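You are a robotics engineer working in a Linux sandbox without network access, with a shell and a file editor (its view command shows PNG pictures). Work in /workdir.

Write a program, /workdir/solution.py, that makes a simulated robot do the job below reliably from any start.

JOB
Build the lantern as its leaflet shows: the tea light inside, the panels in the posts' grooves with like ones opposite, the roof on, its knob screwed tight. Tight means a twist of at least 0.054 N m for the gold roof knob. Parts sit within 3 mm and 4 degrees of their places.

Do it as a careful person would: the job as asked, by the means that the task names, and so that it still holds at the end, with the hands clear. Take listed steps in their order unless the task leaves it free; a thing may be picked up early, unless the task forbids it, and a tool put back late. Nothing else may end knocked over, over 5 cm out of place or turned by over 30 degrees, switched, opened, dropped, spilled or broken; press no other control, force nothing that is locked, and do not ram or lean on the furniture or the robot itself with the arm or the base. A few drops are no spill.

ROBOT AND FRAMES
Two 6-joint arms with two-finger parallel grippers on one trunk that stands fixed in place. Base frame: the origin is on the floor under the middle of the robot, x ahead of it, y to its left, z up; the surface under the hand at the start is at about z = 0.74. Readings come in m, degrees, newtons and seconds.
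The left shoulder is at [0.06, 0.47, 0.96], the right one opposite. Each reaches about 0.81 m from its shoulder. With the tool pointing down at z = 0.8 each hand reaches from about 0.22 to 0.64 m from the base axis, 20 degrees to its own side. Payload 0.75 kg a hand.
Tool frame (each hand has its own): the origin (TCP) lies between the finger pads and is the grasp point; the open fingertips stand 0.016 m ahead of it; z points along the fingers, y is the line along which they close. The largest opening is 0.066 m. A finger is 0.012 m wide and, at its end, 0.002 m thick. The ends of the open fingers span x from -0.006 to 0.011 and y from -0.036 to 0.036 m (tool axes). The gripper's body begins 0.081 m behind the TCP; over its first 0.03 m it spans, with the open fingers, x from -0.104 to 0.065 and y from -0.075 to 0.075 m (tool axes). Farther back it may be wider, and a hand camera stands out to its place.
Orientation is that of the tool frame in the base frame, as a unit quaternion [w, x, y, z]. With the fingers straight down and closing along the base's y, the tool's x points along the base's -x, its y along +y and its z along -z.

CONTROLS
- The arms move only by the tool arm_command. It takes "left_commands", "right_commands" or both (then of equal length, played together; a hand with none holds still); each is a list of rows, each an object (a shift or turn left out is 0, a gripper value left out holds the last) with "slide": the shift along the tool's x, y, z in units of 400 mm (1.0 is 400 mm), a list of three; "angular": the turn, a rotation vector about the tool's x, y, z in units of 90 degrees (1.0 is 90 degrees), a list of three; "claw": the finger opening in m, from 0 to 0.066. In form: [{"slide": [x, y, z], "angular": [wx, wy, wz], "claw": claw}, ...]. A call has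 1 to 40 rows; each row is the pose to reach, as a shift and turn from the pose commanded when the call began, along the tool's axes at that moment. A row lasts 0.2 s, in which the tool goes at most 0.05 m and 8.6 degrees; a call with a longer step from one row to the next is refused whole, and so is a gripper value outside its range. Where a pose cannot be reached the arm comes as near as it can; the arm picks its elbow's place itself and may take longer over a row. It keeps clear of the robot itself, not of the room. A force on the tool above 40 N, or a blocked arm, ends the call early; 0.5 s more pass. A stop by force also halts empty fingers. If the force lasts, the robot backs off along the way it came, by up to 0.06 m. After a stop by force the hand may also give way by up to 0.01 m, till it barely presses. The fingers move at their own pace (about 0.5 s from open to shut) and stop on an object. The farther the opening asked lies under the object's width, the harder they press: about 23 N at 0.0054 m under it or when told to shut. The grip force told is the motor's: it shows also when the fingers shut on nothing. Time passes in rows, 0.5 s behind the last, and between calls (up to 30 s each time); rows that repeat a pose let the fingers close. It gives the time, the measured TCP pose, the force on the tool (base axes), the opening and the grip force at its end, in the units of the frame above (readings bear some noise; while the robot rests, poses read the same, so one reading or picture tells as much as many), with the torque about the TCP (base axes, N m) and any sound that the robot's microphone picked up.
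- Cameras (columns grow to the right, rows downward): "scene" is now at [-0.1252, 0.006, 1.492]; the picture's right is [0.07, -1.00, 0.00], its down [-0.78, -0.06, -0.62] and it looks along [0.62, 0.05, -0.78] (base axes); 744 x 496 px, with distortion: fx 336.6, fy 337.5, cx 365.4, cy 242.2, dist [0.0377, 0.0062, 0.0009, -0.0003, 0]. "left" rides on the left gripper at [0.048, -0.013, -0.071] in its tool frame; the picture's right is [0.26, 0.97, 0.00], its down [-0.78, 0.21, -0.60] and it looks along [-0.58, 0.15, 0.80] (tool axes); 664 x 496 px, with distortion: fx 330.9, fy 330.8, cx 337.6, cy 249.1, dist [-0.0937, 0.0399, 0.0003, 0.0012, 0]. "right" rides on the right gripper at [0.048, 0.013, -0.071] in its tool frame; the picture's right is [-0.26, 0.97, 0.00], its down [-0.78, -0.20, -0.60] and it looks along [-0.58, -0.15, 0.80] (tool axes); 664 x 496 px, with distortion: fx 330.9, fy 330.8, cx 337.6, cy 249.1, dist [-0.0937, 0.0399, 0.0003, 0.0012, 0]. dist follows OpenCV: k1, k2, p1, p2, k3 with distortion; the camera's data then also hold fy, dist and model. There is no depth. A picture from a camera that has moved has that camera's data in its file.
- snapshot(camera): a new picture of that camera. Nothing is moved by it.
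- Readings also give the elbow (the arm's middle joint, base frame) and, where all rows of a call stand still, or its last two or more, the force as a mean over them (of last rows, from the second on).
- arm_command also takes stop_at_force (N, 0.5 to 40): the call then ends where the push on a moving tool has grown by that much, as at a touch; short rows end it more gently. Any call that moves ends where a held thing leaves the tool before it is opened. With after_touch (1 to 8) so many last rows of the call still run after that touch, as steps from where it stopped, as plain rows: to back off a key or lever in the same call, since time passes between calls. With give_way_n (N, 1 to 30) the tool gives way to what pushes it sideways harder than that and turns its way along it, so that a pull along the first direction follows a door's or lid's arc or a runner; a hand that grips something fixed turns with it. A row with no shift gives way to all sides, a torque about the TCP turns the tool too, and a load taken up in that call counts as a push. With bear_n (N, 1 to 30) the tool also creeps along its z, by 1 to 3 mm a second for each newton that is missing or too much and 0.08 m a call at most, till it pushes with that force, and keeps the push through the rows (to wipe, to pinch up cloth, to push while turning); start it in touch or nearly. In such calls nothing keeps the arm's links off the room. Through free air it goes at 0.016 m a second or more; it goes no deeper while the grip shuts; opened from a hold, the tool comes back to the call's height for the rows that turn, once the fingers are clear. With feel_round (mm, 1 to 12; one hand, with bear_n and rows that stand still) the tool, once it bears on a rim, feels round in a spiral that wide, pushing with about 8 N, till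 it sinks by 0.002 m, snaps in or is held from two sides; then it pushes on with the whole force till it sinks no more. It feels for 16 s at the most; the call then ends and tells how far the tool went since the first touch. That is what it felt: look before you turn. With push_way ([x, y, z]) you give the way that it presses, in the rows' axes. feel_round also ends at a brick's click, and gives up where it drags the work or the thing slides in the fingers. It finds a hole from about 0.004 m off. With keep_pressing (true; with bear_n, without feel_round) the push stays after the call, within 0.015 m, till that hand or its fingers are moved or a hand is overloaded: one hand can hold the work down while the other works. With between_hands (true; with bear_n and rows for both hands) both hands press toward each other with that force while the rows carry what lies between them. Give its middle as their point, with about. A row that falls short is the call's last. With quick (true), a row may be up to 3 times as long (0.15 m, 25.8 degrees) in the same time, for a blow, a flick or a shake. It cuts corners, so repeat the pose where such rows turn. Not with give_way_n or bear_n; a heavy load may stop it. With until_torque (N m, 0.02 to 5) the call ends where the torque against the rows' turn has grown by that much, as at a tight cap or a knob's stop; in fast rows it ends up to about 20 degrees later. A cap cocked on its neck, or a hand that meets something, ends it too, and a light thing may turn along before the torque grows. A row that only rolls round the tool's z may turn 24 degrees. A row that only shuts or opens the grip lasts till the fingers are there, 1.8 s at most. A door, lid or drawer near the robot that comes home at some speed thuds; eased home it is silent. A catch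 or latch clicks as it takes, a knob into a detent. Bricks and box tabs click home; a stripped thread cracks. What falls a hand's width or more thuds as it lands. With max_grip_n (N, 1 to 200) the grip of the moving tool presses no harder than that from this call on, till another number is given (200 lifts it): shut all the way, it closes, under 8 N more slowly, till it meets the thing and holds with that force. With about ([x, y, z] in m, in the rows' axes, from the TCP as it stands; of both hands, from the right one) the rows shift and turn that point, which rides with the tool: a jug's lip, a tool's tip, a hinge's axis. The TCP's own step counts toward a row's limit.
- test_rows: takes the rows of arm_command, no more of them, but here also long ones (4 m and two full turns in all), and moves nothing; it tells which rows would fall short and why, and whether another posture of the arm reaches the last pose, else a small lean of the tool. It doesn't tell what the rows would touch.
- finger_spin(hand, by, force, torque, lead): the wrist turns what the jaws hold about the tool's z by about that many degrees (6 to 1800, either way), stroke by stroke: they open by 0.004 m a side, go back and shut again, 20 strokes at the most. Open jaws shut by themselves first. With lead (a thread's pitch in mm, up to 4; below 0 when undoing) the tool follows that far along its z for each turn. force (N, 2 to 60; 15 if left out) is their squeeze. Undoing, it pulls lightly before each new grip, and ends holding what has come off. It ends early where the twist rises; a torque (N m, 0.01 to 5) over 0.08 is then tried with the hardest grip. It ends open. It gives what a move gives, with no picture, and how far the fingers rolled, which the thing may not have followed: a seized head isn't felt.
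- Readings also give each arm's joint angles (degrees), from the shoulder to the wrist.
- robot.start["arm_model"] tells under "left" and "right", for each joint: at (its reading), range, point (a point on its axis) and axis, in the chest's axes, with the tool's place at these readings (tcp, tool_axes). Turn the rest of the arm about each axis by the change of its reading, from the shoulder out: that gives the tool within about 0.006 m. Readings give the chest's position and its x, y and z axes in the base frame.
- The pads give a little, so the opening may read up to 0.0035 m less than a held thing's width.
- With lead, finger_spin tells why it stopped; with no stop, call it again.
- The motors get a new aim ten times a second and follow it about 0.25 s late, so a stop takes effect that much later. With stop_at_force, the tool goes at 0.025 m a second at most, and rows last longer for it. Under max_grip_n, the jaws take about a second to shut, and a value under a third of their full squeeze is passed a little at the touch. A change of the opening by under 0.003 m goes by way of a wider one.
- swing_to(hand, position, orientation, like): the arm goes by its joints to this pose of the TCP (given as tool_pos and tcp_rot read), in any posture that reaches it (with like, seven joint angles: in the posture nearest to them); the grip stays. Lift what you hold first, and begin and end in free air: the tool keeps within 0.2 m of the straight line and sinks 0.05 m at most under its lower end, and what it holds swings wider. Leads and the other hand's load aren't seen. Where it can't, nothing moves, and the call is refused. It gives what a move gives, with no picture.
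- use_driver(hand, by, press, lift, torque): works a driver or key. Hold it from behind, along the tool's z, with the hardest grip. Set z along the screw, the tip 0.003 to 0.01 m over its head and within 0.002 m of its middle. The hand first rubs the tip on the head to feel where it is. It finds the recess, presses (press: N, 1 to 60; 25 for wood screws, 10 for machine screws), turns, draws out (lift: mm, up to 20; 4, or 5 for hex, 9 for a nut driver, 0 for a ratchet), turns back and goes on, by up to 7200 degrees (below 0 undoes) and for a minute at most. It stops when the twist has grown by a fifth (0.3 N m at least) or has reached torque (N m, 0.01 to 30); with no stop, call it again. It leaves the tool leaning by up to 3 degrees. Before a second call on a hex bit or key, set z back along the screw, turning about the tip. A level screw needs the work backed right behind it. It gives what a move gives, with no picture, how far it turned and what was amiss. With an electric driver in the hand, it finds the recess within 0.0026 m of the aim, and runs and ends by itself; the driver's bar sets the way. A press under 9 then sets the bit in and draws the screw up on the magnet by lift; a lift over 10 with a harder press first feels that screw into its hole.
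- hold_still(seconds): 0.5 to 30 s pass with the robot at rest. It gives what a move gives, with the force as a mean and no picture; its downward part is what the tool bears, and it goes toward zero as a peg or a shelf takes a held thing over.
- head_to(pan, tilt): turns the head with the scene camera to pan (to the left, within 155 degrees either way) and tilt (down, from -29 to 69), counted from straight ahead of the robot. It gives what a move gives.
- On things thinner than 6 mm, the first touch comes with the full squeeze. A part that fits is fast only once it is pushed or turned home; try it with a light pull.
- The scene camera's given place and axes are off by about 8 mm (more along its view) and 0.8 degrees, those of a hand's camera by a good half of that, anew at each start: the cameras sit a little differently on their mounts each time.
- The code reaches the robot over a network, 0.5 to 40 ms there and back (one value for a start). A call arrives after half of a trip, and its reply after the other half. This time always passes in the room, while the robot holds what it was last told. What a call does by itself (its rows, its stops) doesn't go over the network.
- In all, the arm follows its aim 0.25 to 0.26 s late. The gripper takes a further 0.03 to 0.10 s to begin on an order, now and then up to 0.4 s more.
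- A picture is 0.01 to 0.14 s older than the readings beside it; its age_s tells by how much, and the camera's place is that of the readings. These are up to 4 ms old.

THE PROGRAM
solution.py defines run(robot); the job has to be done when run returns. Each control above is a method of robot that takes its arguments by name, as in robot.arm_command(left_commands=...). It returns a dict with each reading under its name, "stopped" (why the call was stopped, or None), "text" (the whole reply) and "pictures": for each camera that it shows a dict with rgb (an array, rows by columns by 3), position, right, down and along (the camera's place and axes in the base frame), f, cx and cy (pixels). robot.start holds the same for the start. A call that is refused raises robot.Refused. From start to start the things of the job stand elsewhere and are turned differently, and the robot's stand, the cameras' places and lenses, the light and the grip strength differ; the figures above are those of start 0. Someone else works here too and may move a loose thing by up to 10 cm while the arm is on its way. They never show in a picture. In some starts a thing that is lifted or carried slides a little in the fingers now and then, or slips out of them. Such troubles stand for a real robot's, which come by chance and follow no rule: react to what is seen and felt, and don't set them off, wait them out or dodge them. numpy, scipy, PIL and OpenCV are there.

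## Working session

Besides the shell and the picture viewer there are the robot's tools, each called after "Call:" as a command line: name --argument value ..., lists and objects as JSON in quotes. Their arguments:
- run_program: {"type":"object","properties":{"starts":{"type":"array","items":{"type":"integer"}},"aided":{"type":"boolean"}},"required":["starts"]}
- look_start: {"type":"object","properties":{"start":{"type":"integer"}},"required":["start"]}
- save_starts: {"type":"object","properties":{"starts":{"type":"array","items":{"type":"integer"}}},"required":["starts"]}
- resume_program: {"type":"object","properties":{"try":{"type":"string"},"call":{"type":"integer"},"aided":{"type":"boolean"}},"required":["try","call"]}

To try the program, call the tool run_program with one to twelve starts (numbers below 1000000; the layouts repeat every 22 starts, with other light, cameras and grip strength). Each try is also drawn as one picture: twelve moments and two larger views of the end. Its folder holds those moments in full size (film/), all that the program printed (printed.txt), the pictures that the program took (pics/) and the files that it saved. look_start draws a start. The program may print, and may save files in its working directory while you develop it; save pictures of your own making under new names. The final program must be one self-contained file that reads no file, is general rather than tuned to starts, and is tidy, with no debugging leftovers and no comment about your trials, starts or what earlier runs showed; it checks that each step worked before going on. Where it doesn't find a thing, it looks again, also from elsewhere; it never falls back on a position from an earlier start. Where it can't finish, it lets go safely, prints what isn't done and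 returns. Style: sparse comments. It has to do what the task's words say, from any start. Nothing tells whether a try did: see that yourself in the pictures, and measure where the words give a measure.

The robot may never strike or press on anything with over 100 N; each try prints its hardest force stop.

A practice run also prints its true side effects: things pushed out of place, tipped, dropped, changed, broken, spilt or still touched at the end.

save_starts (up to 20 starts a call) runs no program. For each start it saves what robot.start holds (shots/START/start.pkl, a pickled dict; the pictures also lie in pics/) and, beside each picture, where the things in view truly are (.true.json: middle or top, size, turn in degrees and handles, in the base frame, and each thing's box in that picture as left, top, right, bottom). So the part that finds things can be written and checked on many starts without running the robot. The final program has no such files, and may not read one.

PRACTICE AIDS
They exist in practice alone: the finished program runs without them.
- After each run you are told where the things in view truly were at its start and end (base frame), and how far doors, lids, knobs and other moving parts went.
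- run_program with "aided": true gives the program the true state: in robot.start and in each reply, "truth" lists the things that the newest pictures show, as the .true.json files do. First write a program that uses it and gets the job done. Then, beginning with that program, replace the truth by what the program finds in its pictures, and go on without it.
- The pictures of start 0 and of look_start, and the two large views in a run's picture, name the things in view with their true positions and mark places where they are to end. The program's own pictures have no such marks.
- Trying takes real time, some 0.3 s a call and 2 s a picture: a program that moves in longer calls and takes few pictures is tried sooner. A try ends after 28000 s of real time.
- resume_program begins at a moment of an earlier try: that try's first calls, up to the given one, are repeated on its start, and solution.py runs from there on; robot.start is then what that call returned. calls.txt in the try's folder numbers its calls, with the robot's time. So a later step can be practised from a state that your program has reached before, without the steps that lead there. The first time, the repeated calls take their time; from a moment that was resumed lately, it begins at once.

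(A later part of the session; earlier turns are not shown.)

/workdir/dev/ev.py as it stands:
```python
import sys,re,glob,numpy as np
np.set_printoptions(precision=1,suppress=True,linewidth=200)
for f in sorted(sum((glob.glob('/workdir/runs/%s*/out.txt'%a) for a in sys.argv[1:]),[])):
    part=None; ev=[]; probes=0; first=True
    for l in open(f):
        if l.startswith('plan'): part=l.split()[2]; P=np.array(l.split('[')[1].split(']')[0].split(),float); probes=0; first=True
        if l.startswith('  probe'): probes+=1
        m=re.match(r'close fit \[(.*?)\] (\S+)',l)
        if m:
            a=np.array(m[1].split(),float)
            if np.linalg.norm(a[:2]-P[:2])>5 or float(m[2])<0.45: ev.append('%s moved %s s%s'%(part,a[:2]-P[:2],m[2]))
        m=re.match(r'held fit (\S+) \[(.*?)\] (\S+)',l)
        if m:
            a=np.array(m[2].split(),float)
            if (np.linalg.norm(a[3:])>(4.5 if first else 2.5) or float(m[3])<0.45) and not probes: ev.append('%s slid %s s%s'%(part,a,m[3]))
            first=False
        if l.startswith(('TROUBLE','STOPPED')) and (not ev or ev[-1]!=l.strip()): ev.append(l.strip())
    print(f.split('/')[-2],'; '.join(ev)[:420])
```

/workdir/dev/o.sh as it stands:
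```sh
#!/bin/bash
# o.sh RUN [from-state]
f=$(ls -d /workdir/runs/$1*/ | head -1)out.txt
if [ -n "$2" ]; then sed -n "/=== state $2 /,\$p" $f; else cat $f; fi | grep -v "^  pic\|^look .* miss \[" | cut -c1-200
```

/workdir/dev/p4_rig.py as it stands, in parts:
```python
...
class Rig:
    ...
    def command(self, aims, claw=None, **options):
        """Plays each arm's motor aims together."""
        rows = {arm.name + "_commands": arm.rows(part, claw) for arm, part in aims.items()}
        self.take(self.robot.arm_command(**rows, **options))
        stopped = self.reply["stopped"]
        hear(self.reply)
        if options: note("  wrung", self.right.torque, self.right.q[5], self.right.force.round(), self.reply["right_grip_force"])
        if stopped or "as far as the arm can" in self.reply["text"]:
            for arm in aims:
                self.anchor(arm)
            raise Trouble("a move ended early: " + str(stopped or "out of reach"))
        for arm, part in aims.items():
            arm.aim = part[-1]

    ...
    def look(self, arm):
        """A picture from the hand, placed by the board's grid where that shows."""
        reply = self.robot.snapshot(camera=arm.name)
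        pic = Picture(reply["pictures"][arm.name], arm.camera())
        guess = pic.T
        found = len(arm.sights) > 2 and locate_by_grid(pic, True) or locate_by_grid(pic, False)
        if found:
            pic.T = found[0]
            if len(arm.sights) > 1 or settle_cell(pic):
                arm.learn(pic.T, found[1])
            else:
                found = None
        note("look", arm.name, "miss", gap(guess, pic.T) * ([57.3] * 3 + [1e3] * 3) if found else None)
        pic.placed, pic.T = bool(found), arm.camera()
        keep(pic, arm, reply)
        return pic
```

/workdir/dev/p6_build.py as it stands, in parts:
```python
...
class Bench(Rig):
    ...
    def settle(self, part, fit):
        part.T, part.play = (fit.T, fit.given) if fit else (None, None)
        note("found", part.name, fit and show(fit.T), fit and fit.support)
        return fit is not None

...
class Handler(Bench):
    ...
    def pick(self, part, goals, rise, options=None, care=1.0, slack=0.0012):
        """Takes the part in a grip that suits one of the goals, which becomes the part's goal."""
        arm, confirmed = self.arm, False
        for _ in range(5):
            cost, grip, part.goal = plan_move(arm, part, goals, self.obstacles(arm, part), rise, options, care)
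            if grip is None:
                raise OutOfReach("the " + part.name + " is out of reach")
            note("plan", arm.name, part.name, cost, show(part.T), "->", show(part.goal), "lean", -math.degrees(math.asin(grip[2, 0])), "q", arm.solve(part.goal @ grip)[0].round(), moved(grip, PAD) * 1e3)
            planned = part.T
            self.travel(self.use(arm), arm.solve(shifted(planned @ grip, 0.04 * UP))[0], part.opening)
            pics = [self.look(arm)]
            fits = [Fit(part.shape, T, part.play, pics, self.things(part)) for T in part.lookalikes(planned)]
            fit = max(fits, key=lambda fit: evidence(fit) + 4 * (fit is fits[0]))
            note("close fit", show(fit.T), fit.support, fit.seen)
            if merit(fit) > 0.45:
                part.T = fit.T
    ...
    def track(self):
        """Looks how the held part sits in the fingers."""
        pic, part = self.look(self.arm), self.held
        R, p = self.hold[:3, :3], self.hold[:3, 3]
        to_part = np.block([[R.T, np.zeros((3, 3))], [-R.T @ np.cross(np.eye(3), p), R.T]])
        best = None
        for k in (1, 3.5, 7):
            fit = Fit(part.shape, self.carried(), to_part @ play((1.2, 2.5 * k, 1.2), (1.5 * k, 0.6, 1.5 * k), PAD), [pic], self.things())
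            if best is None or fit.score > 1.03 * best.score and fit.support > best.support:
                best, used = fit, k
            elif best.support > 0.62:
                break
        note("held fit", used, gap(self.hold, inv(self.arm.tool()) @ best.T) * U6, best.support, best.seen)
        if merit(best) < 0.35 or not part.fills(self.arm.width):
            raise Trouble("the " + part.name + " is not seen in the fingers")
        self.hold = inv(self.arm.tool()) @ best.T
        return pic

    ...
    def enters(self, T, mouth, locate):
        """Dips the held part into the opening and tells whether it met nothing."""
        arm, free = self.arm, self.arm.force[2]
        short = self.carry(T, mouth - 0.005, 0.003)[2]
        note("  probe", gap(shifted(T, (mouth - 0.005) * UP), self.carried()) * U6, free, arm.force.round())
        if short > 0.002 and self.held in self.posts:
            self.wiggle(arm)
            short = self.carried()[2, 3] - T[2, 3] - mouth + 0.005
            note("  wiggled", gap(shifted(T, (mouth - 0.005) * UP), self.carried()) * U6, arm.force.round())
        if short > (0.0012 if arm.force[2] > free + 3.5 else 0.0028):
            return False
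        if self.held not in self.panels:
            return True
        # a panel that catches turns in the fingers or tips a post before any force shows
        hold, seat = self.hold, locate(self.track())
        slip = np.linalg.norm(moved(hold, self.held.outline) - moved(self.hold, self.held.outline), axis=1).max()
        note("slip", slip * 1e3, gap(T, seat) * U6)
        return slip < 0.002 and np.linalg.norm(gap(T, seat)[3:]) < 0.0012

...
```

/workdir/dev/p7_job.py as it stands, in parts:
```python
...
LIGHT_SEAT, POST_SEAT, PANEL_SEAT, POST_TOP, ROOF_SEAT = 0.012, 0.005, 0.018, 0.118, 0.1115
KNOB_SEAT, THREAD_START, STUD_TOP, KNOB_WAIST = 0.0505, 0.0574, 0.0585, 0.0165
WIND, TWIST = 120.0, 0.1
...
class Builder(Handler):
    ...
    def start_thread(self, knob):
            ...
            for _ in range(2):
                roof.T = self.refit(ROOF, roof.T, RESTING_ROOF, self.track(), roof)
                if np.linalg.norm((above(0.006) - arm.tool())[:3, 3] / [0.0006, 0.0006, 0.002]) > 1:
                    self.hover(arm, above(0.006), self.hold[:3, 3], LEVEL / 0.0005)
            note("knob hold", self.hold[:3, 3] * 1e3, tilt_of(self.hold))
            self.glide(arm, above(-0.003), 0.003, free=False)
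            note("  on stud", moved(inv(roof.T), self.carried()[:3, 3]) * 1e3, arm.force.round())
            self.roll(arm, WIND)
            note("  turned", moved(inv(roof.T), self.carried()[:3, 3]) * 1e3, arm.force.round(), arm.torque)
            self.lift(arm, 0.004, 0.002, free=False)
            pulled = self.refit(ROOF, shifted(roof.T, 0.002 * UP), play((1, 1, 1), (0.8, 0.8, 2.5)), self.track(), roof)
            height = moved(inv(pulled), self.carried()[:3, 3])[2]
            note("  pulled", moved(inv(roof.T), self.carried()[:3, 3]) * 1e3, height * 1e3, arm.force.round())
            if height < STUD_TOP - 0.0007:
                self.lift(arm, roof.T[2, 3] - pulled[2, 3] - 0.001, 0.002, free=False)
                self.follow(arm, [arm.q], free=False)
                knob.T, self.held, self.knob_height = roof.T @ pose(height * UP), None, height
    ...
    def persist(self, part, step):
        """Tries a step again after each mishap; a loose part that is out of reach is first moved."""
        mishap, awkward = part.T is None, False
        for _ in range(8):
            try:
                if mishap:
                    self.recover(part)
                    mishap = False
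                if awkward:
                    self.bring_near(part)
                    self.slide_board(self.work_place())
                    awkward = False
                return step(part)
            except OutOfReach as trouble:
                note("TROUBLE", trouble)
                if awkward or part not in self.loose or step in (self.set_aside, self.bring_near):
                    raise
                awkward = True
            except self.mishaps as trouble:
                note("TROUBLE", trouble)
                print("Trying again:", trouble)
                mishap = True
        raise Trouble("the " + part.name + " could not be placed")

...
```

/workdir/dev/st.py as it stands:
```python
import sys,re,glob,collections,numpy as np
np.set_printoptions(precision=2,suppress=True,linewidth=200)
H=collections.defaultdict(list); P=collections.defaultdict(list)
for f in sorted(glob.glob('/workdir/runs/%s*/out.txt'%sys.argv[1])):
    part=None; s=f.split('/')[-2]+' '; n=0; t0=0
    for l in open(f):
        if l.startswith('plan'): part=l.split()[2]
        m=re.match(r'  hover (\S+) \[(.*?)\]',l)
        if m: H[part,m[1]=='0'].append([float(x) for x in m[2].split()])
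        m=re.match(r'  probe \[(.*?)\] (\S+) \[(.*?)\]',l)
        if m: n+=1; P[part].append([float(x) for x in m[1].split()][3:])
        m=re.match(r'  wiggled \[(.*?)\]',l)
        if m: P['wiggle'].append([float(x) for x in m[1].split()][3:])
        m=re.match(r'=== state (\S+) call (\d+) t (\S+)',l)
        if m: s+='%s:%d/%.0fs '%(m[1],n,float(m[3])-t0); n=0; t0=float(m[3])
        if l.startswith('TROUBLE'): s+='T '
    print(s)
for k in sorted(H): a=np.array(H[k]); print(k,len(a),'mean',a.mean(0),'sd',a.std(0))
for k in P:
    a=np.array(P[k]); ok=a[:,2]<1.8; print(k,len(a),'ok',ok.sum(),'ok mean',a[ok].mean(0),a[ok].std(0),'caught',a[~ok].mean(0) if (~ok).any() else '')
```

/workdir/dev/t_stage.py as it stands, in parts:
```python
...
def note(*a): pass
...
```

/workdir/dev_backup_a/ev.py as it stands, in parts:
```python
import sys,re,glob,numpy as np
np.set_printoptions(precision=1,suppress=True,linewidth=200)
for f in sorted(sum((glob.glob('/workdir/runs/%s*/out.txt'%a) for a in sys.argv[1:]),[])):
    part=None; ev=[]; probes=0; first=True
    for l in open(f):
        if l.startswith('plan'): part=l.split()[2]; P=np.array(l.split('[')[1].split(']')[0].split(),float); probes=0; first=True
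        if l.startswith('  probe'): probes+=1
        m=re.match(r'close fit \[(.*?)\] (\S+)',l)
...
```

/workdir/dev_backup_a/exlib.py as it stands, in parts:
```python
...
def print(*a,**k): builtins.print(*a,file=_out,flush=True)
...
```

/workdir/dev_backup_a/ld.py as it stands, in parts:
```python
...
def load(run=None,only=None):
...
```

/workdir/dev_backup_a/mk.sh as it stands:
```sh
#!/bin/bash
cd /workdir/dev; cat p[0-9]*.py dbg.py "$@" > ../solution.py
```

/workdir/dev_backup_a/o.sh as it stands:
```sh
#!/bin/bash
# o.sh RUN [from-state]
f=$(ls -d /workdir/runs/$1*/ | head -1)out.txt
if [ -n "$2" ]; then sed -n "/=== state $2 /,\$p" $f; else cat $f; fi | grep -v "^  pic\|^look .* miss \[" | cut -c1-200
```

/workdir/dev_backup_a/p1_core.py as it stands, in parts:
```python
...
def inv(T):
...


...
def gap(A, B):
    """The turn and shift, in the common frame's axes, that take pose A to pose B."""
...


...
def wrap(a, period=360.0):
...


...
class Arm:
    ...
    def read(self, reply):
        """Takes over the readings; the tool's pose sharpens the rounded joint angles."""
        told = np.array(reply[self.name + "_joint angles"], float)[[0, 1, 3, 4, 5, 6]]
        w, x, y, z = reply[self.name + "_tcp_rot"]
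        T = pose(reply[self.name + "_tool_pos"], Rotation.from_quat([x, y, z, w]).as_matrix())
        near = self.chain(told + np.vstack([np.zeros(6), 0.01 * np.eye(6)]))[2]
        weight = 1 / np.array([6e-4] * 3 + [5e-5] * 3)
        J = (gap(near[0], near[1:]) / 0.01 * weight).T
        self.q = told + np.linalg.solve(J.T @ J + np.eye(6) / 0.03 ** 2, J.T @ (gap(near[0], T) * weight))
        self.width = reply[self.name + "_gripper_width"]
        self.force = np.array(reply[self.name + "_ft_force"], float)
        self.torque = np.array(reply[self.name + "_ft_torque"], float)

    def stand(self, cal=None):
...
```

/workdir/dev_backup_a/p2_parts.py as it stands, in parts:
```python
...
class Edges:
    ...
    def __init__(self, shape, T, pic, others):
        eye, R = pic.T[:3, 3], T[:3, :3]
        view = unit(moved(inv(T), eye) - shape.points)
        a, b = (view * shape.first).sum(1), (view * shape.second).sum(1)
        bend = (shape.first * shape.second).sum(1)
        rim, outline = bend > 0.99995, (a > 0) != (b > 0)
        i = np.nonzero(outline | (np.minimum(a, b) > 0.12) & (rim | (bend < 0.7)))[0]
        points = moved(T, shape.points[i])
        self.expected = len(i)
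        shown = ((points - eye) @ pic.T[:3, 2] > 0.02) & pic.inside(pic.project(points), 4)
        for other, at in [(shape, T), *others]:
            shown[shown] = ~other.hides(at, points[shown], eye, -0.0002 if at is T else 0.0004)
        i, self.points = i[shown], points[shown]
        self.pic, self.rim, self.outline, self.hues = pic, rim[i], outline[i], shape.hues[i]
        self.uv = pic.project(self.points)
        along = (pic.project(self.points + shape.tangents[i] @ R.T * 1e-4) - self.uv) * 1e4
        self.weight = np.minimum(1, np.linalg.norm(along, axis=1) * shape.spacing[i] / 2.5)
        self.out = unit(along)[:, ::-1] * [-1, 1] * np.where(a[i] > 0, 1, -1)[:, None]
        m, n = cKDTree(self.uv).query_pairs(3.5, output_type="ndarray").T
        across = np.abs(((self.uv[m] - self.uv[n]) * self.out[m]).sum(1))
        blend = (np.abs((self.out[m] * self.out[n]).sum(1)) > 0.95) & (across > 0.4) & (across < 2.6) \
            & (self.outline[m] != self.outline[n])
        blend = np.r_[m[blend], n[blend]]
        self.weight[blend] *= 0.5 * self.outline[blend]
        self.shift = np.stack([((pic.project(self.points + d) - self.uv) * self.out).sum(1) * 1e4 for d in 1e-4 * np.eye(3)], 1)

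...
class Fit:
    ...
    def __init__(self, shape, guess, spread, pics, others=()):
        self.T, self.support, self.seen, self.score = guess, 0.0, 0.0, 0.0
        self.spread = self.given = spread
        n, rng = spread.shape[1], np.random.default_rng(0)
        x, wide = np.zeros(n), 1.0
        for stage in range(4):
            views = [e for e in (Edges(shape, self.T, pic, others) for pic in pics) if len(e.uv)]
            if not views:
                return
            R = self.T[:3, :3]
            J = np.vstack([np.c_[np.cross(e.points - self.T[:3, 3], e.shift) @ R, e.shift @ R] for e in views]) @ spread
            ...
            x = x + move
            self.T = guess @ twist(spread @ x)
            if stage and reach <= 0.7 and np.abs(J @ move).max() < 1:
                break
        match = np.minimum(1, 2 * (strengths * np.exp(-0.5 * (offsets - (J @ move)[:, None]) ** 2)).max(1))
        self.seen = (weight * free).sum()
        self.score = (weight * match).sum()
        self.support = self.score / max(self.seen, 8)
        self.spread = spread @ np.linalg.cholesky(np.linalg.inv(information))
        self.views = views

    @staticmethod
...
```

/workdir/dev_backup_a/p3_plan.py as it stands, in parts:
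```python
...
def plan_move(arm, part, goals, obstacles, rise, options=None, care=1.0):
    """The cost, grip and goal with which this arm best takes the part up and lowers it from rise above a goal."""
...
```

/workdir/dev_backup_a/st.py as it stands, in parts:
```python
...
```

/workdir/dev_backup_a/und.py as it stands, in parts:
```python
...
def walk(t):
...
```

```bash
cd /workdir/dev; python3 ev.py 039; python3 st.py 039 | cut -c1-250 | head -6; for r in ../runs/039*/; do echo $r; grep "^stroke\|spun [12]" $r/out.txt | tail -5 | cut -c1-150; done
```

```text
039_start67 TROUBLE no arm reaches the knob; post slid [-0.1 -1.4 -0.9 -2.5 -0.4  0.7] s0.69
039_start70 
039_start72 roof moved [-21.2  -6.3] s0.097
039_start76 TROUBLE no arm reaches the tea light
039_start78 
039_start80 tea moved [5.9 5.1] s0.919; post slid [ 0.2 -1.3 -0.2 -2.4 -0.5  1.1] s0.876
039_start67 survey:0/51s T in:0/143s light1:1/30s post2:1/28s post3:1/37s post4:1/31s post5:1/35s panel6:1/30s panel7:1/26s panel8:1/38s panel9:1/46s roof10:1/28s knob11:0/150s back:0/48s 
039_start70 survey:0/53s in:0/109s light1:1/41s post2:1/44s post3:2/60s post4:1/49s post5:1/32s panel6:1/41s panel7:1/31s panel8:1/45s panel9:1/65s roof10:1/28s knob11:0/193s back:0/50s 
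039_start72 survey:0/57s in:0/86s light1:1/37s post2:1/28s post3:1/38s post4:2/41s post5:1/29s panel6:1/33s panel7:1/34s panel8:1/40s panel9:1/55s roof10:1/34s knob11:0/163s back:0/44s 
039_start76 survey:0/51s T in:0/157s light1:1/36s post2:1/37s post3:1/32s post4:1/42s post5:1/31s panel6:1/34s panel7:1/29s panel8:1/39s panel9:1/55s roof10:1/30s knob11:0/164s back:0/47s 
039_start78 survey:0/56s in:0/78s light1:1/38s post2:1/34s post3:1/37s post4:1/33s post5:1/34s panel6:1/30s panel7:1/28s panel8:1/35s panel9:1/56s roof10:1/24s knob11:0/172s back:0/39s 
039_start80 survey:0/47s in:0/114s light1:1/36s post2:1/25s post3:1/32s post4:1/40s post5:1/33s panel6:1/32s panel7:1/28s panel8:1/38s panel9:1/47s roof10:1/27s knob11:0/145s back:0/47s 
../runs/039_start67/
stroke 50.606 [-0.42 -0.14 -2.08] 0.893 [ 0.01 -0.25 -1.54 -0.34 -0.52 -0.13]
  spun 1 [-0.34  0.46  0.24] -101.367 23.5
stroke 50.519 [-0.7  -0.33  0.26] 0.852 [ 0.05 -0.29 -2.46 -0.27 -1.07 -0.13]
  spun 2 [0.79 0.03 0.36] -115.446 23.5
stroke 50.592 [ 0.76 -0.94  0.4 ] 0.838 [ 0.07 -0.31 -0.83 -0.05 -1.81 -0.17]
../runs/039_start70/
stroke 50.694 [-0.48 -0.66 -0.95] 0.877 [-0.13 -0.12 -0.57  0.93  1.02  0.12]
  spun 1 [-0.39  0.76  1.91] -100.092 23.7
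stroke 50.6 [-0.38  1.07  1.95] 0.9 [-0.17 -0.09 -1.21  0.97  0.96  0.1 ]
  spun 2 [ 0.61 -0.26  0.25] -114.13 23.3
stroke 50.668 [ 0.15 -0.13 -0.21] 0.898 [-0.2  -0.1   0.47  0.36  0.26 -0.13]
../runs/039_start72/
stroke 50.437 [ 0.56  0.72 -1.35] 0.905 [-0.15 -0.15 -1.08  0.52  0.03 -0.06]
  spun 1 [ 0.08  0.57 -0.12] -103.278 23.3
stroke 50.46 [ 0.3  -0.09 -0.57] 0.904 [ 0.01 -0.33 -2.46  0.45 -0.71  0.03]
  spun 2 [ 0.1   0.15 -1.01] -118.3 23.4
stroke 50.492 [ 0.41 -0.24 -1.14] 0.923 [-0.03 -0.24 -1.02  0.69 -1.28 -0.12]
../runs/039_start76/
stroke 50.654 [-0.14  0.02 -3.15] 0.905 [-0.15 -0.   -1.14  0.31  0.16 -0.21]
  spun 1 [ 0.23 -0.12  0.19] -101.167 23.3
stroke 50.618 [-0.06  0.   -0.12] 0.886 [-0.15 -0.07 -1.79  0.07  0.04 -0.04]
  spun 2 [ 0.06 -0.35 -1.89] -117.688 23.3
stroke 50.567 [ 0.07  0.21 -2.  ] 0.907 [-0.19  0.    0.71  0.32  0.04 -0.17]
../runs/039_start78/
stroke 50.686 [-0.91  1.39 -1.86] 0.892 [ 0.03  0.03 -1.48  0.7   0.43 -0.26]
  spun 1 [-0.04  0.6   0.6 ] -107.113 23.4
stroke 50.766 [-0.5   0.03  1.63] 0.864 [-0.01 -0.15 -2.2   0.84  0.1  -0.01]
  spun 2 [-0.95  1.04  1.65] -118.458 23.5
stroke 50.737 [-0.96  0.54  2.42] 0.875 [-0.02  0.13  1.17  1.21 -0.18 -0.29]
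../runs/039_start80/
stroke 50.654 [-0.35  0.7  -1.22] 0.851 [-0.04 -0.18 -2.1  -0.3  -0.11 -0.17]
  spun 1 [-0.3  -0.09  0.05] -103.005 23.4
stroke 50.626 [-0.11 -0.28  0.06] 0.851 [ 0.01 -0.17 -2.67 -0.31 -0.11 -0.05]
  spun 2 [-0.39 -0.6  -0.28] -116.859 23.6
stroke 50.565 [-0.89 -0.56 -0.66] 0.854 [-0.03 -0.31  0.61 -0.2   0.23 -0.09]
```

View /workdir/runs/039_start70/film.png

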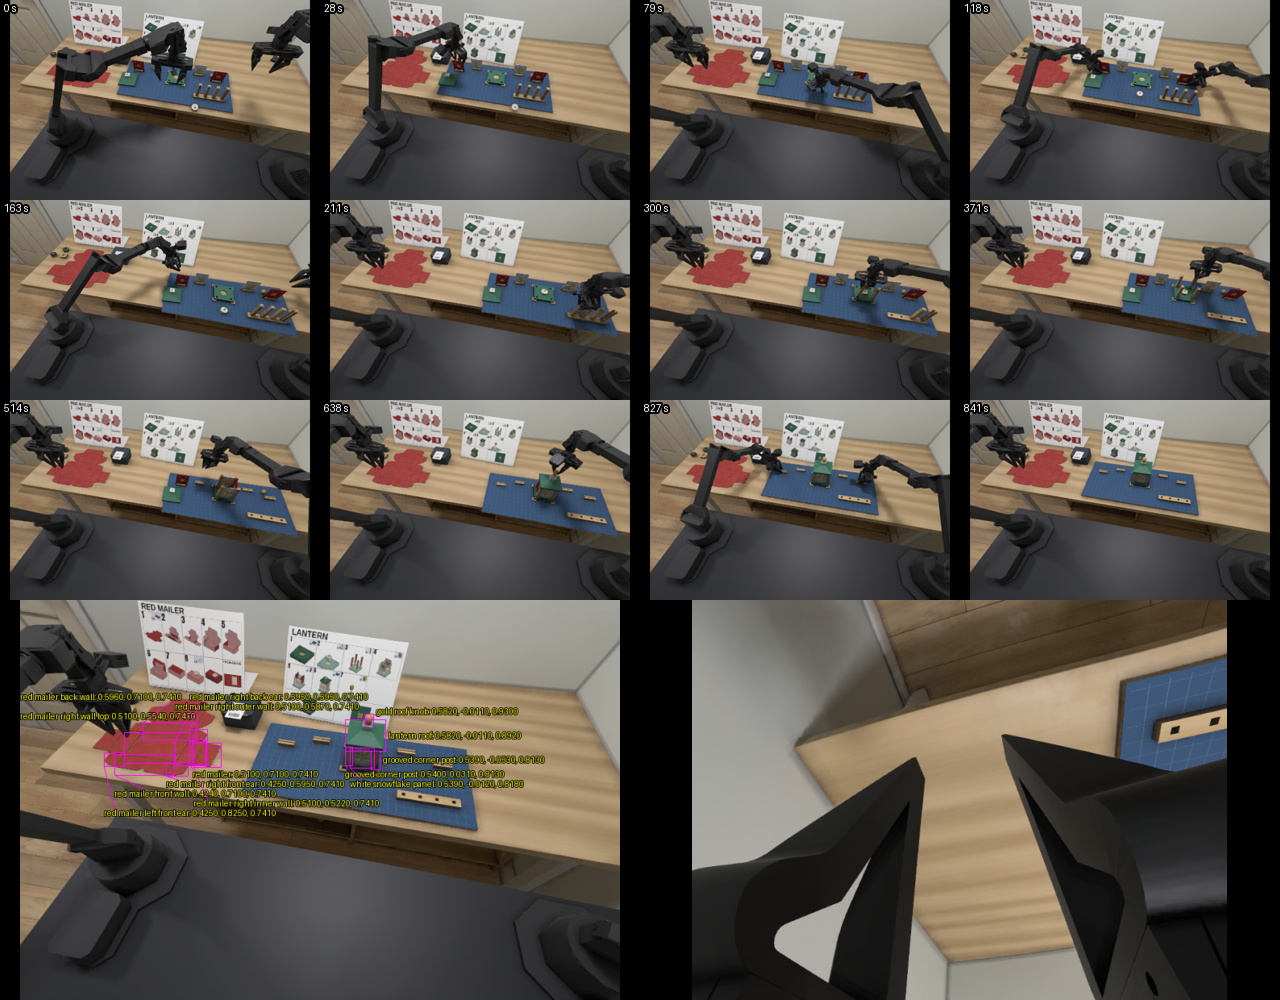

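```bash
cd /workdir/dev; cat > kn.py <<'E'
exec(open('ld.py').read().split("if __name__")[0])
for r in sorted(glob.glob('/workdir/runs/%s*/'%sys.argv[1])):
    L=open(r+'out.txt').read().split('\n'); idx=[i for i,l in enumerate(L) if l.startswith('stroke')]
    s=r.split('/')[-2]+' '
    for i in idx[-4:]:
        n=[int(l.split()[1]) for l in L[:i] if l.startswith('  pic')][-1]
        d=pickle.load(open(r+'pic%03d.pkl'%n,'rb')); t={x['name'].split()[-1]:x for x in d['truth']}
        w=[l for l in L[i:i+14] if l.startswith('  wrung')]
        s+=' | roof %.0f knob-roof %.0f'%(wrap(t['roof']['yaw'],90),wrap(t['knob']['yaw']-t['roof']['yaw']))+(' then '+w[0][8:36] if w else '')
    print(s)
E
python3 kn.py 039; grep "torque grew" ../runs/039_start78/out.txt | cut -c1-700
```

```text
039_start67  | roof -2 knob-roof 95 then [-0.04 -0.02  0.11] 119.632  | roof -2 knob-roof -143 then [ 0.12 -0.03 -0.01] -101.279 | roof -3 knob-roof -159 then [ 0.1  -0.08 -0.03] -115.371 | roof -1 knob-roof -159
039_start70  | roof -2 knob-roof -116 then [ 0.07 -0.16  0.08] 119.35 [ | roof -2 knob-roof 7 then [-0.12  0.15  0.01] -99.991  | roof -2 knob-roof -11 then [-0.13  0.13 -0.03] -113.905 | roof 0 knob-roof -11
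039_start72  | roof -2 knob-roof -162 then [0.01 0.17 0.11] 119.835 [2. | roof -2 knob-roof -41 then [ 0.04 -0.06 -0.01] -103.167 | roof -3 knob-roof -56 then [ 0.1  -0.14  0.03] -118.249 | roof -1 knob-roof -56
039_start76  | roof -1 knob-roof -132 then [ 0.07 -0.19  0.1 ] 119.523  | roof -1 knob-roof -10 then [ 0.11 -0.16 -0.04] -101.156 | roof -2 knob-roof -24 then [ 0.08 -0.1  -0.03] -117.501 | roof 1 knob-roof -25
039_start78  | roof 0 knob-roof -150 then [ 0.07 -0.04  0.12] 119.283  | roof -1 knob-roof -27 then [ 0.    0.19 -0.06] -107.064 | roof -1 knob-roof -39 then [-0.03 -0.08 -0.04] -118.368 | roof 2 knob-roof -38
039_start80  | roof -3 knob-roof 8 then [-0.07  0.05  0.08] 119.14 [ | roof -3 knob-roof 130 then [ 0.04 -0.21  0.03] -102.987 | roof -4 knob-roof 116 then [-0.16  0.13  0.  ] -116.754 | roof 0 knob-roof 115
  HEAR 644.9 stopped in row 3 (right hand): the torque grew by the amount asked; the commanded pose is now the measured one ['stopped in row 3 (right hand): the torque grew by the amount asked; the commanded pose is now the measured one']
  HEAR 650.0 stopped in row 3 (right hand): the torque grew by the amount asked; the commanded pose is now the measured one ['stopped in row 3 (right hand): the torque grew by the amount asked; the commanded pose is now the measured one']
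```

```bash
cd /workdir/dev; cat > strip.py <<'E'
import ast,glob,re,sys
src=''.join(open(f).read() for f in sorted(glob.glob('p[0-9]*.py')))
DEBUG={'note','keep','hear','mark'}
def debug(n):
    if isinstance(n,ast.Expr) and isinstance(n.value,ast.Call) and isinstance(n.value.func,ast.Name) and n.value.func.id in DEBUG: return True
    return isinstance(n,(ast.For,ast.If)) and not n.orelse and all(debug(b) for b in n.body)
drop=set()
for n in ast.walk(ast.parse(src)):
    if isinstance(n,ast.stmt) and debug(n): drop|=set(range(n.lineno,n.end_lineno+1))
out='\n'.join(l for i,l in enumerate(src.split('\n'),1) if i not in drop)
tree=ast.parse(out)
names=[n.id for n in ast.walk(tree) if isinstance(n,ast.Name) and isinstance(n.ctx,ast.Load)]+[n.attr for n in ast.walk(tree) if isinstance(n,ast.Attribute) and isinstance(n.ctx,ast.Load)]
for bad in DEBUG|{'show','U6'}:
    if bad in names and bad!='keep': print('LEFT',bad)
for n in ast.walk(tree):
    if isinstance(n,(ast.FunctionDef,ast.ClassDef)) and n.name not in names and n.name not in('run','__init__'): print('unused def',n.name)
    if isinstance(n,ast.Attribute) and isinstance(n.ctx,ast.Store) and n.attr not in names: print('unused attr',n.attr,n.lineno)
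    if isinstance(n,ast.FunctionDef):
        loads={m.id for m in ast.walk(n) if isinstance(m,ast.Name) and isinstance(m.ctx,ast.Load)}
        for m in ast.walk(n):
            if isinstance(m,ast.Name) and isinstance(m.ctx,ast.Store) and m.id not in loads and m.id!='_': print('unused local',n.name,m.id)
            if isinstance(m,ast.arg) and m.arg not in loads and m.arg!='self': print('unused arg',n.name,m.arg)
            if isinstance(m,ast.ExceptHandler) and m.name and not any(isinstance(k,ast.Name) and k.id==m.name for k in ast.walk(m)): print('unused exc',n.name,m.lineno)
for n in tree.body:
    if isinstance(n,ast.Assign):
        for m in ast.walk(n):
            if isinstance(m,ast.Name) and isinstance(m.ctx,ast.Store) and m.id not in names and m.id!='_': print('unused global',m.id)
open(sys.argv[1],'w').write(out)
print(out.count('\n'),'lines; longest',sorted(map(len,out.split('\n')))[-8:])
E
python3 strip.py /tmp/final.py; awk 'length>130' /tmp/final.py | wc -l; ./o.sh 039_start72 panel9 | head -30
```

```text
unused local look guess
unused local pick cost
unused local track used
unused exc persist 1735
unused attr torque 347
unused attr expected 602
unused attr open 642
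unused global THREAD_START
1809 lines; longest [132, 133, 135, 135, 136, 137, 138, 140]
11
=== state panel9 call 340 t 478.1
plan right roof 2.061 [-35.05 259.08   0.    24.28   0.  ] -> [ 40.14   0.41 111.5    0.33   0.  ] lean 20.0 q [ 33.  13. 103. -18.  48.  42.] [ 0.  0. 42.]
close fit [-56.24 252.74   0.    24.59   0.  ] 0.097 216.0
local fit [-28.88 248.69   3.12  24.56   2.  ] 0.046 773.032
local fit [ 39.7   -0.03 112.14   0.08   0.79] 0.011 123.578
   place roof [-40. 174.] 0.545
   place roof [299. 195.] 0.199
     fit [-19.94 175.21   0.    24.94   0.  ] 0.94 704.115
     fit [-20.28 174.69   0.    24.94   0.  ] 0.95 703.423
     fit [-20.2  171.99   0.    24.8    0.  ] 0.641 709.955
found roof [-20.28 174.69   0.    24.94   0.  ] 0.95
plan right roof 1.971 [-20.28 174.69   0.    24.94   0.  ] -> [ 40.14   0.41 111.5    0.33   0.  ] lean 15.0 q [ 31.  15.  99. -14.  54.  37.] [ 0.  0. 42.]
close fit [-20.17 174.39   0.    24.99   0.  ] 0.934 230.5
  hover 0 [-1.    0.68  0.4 ] [-0. -0.  2.]
  hover 1 [ 1.29 -0.61 -0.08] [-0. -0.  2.]
  hover 2 [-0.79 -0.43 -0.96] [2. 2. 3.]
width 29.2 [ 0.04 -0.2   0.2  -0.07  1.18  0.56]
held fit 1 [ 0.08  0.01  0.46 -0.33  0.38 -0.75] 0.896 150.5
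    TRUE roof(-1 1 z145 y90 t0) 
held fit 1 [-0.03 -0.07 -0.01 -0.07 -0.04 -0.01] 0.878 147.5
refit [0. 0. 0. 0. 0. 0.] 0.0 0.0
  hover 0 [ 0.9   0.4  -0.24] [1. 0. 2.]
  hover 1 [-0.42  0.14  1.15] [2. 1. 3.]
    TRUE roof(0 0 z119 y90 t0) 
held fit 1 [ 0.01  0.1   0.06  0.02 -0.05 -0.02] 0.875 153.5
refit [0. 0. 0. 0. 0. 0.] 0.0 0.0
  carry 1.5 [ 0.11 -0.22  0.13  0.06 -0.51 -0.08] [1. 0. 2.] 29.2
  probe [ 0.11 -0.22  0.13  0.06 -0.51 -0.08] 2.7 [1. 0. 2.]
  press 3 [ 0.05 -0.43  0.32  0.96 -0.41 -0.05] [-0. -0. 11.]
    TRUE panel(0 -42 z18 y0 t0) roof(0 0 z111 y90 t0) 
```

```bash
cd /workdir/dev; python3 - <<'E'
def sub(f,a,b,n=1):
    s=open(f).read(); assert s.count(a)>=1,(f,a); open(f,'w').write(s.replace(a,b))
sub('p4_rig.py','''        guess = pic.T
''','')
sub('p4_rig.py','gap(guess, pic.T) * ([57.3] * 3 + [1e3] * 3) if found else None','bool(found)')
sub('p6_build.py','cost, grip, part.goal = plan_move(','_, grip, part.goal = plan_move(')
sub('p6_build.py','note("plan", arm.name, part.name, cost, ','note("plan", arm.name, part.name, _, ')
sub('p6_build.py','best, used = fit, k','best = fit')
sub('p6_build.py','note("held fit", used,','note("held fit", k,')
sub('p7_job.py','''            except OutOfReach as trouble:
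                note("TROUBLE", trouble)
''','''            except OutOfReach:
                note("TROUBLE", "out of reach", part.name)
''')
sub('p1_core.py','''        self.torque = np.array(reply[self.name + "_ft_torque"], float)
''','')
sub('p4_rig.py','self.right.torque','self.reply["right_ft_torque"]')
sub('p7_job.py',', arm.force.round(), arm.torque)',', arm.force.round())')
sub('p2_parts.py','''        self.expected = len(i)
''','')
sub('p2_parts.py','''        self.spread = spread @ np.linalg.cholesky(np.linalg.inv(information))
        self.views = views
''','')
sub('p2_parts.py','self.spread = self.given = spread','self.spread = spread')
sub('p6_build.py','fit.given','fit.spread')
sub('p7_job.py','KNOB_SEAT, THREAD_START, STUD_TOP, KNOB_WAIST = 0.0505, 0.0574, 0.0585, 0.0165','KNOB_SEAT, STUD_TOP, KNOB_WAIST = 0.0505, 0.0585, 0.0165')
E
sed -i 's/\^look \.\* miss \\\[/^look .* miss True/' o.sh; cat o.sh | tail -1; grep -n "\.spread\|\.views\|\.torque" p[0-9]*.py | cut -c1-140; python3 strip.py /tmp/final.py; ./mk.sh e14.py; python3 und.py
```

```text
if [ -n "$2" ]; then sed -n "/=== state $2 /,\$p" $f; else cat $f; fi | grep -v "^  pic\|^look .* miss True" | cut -c1-200
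p2_parts.py:189:        self.spread = spread
p6_build.py:117:        part.T, part.play = (fit.T, fit.spread) if fit else (None, None)
unused attr open 640
1804 lines; longest [132, 133, 135, 135, 136, 137, 138, 140]
unknown attrs set()
```

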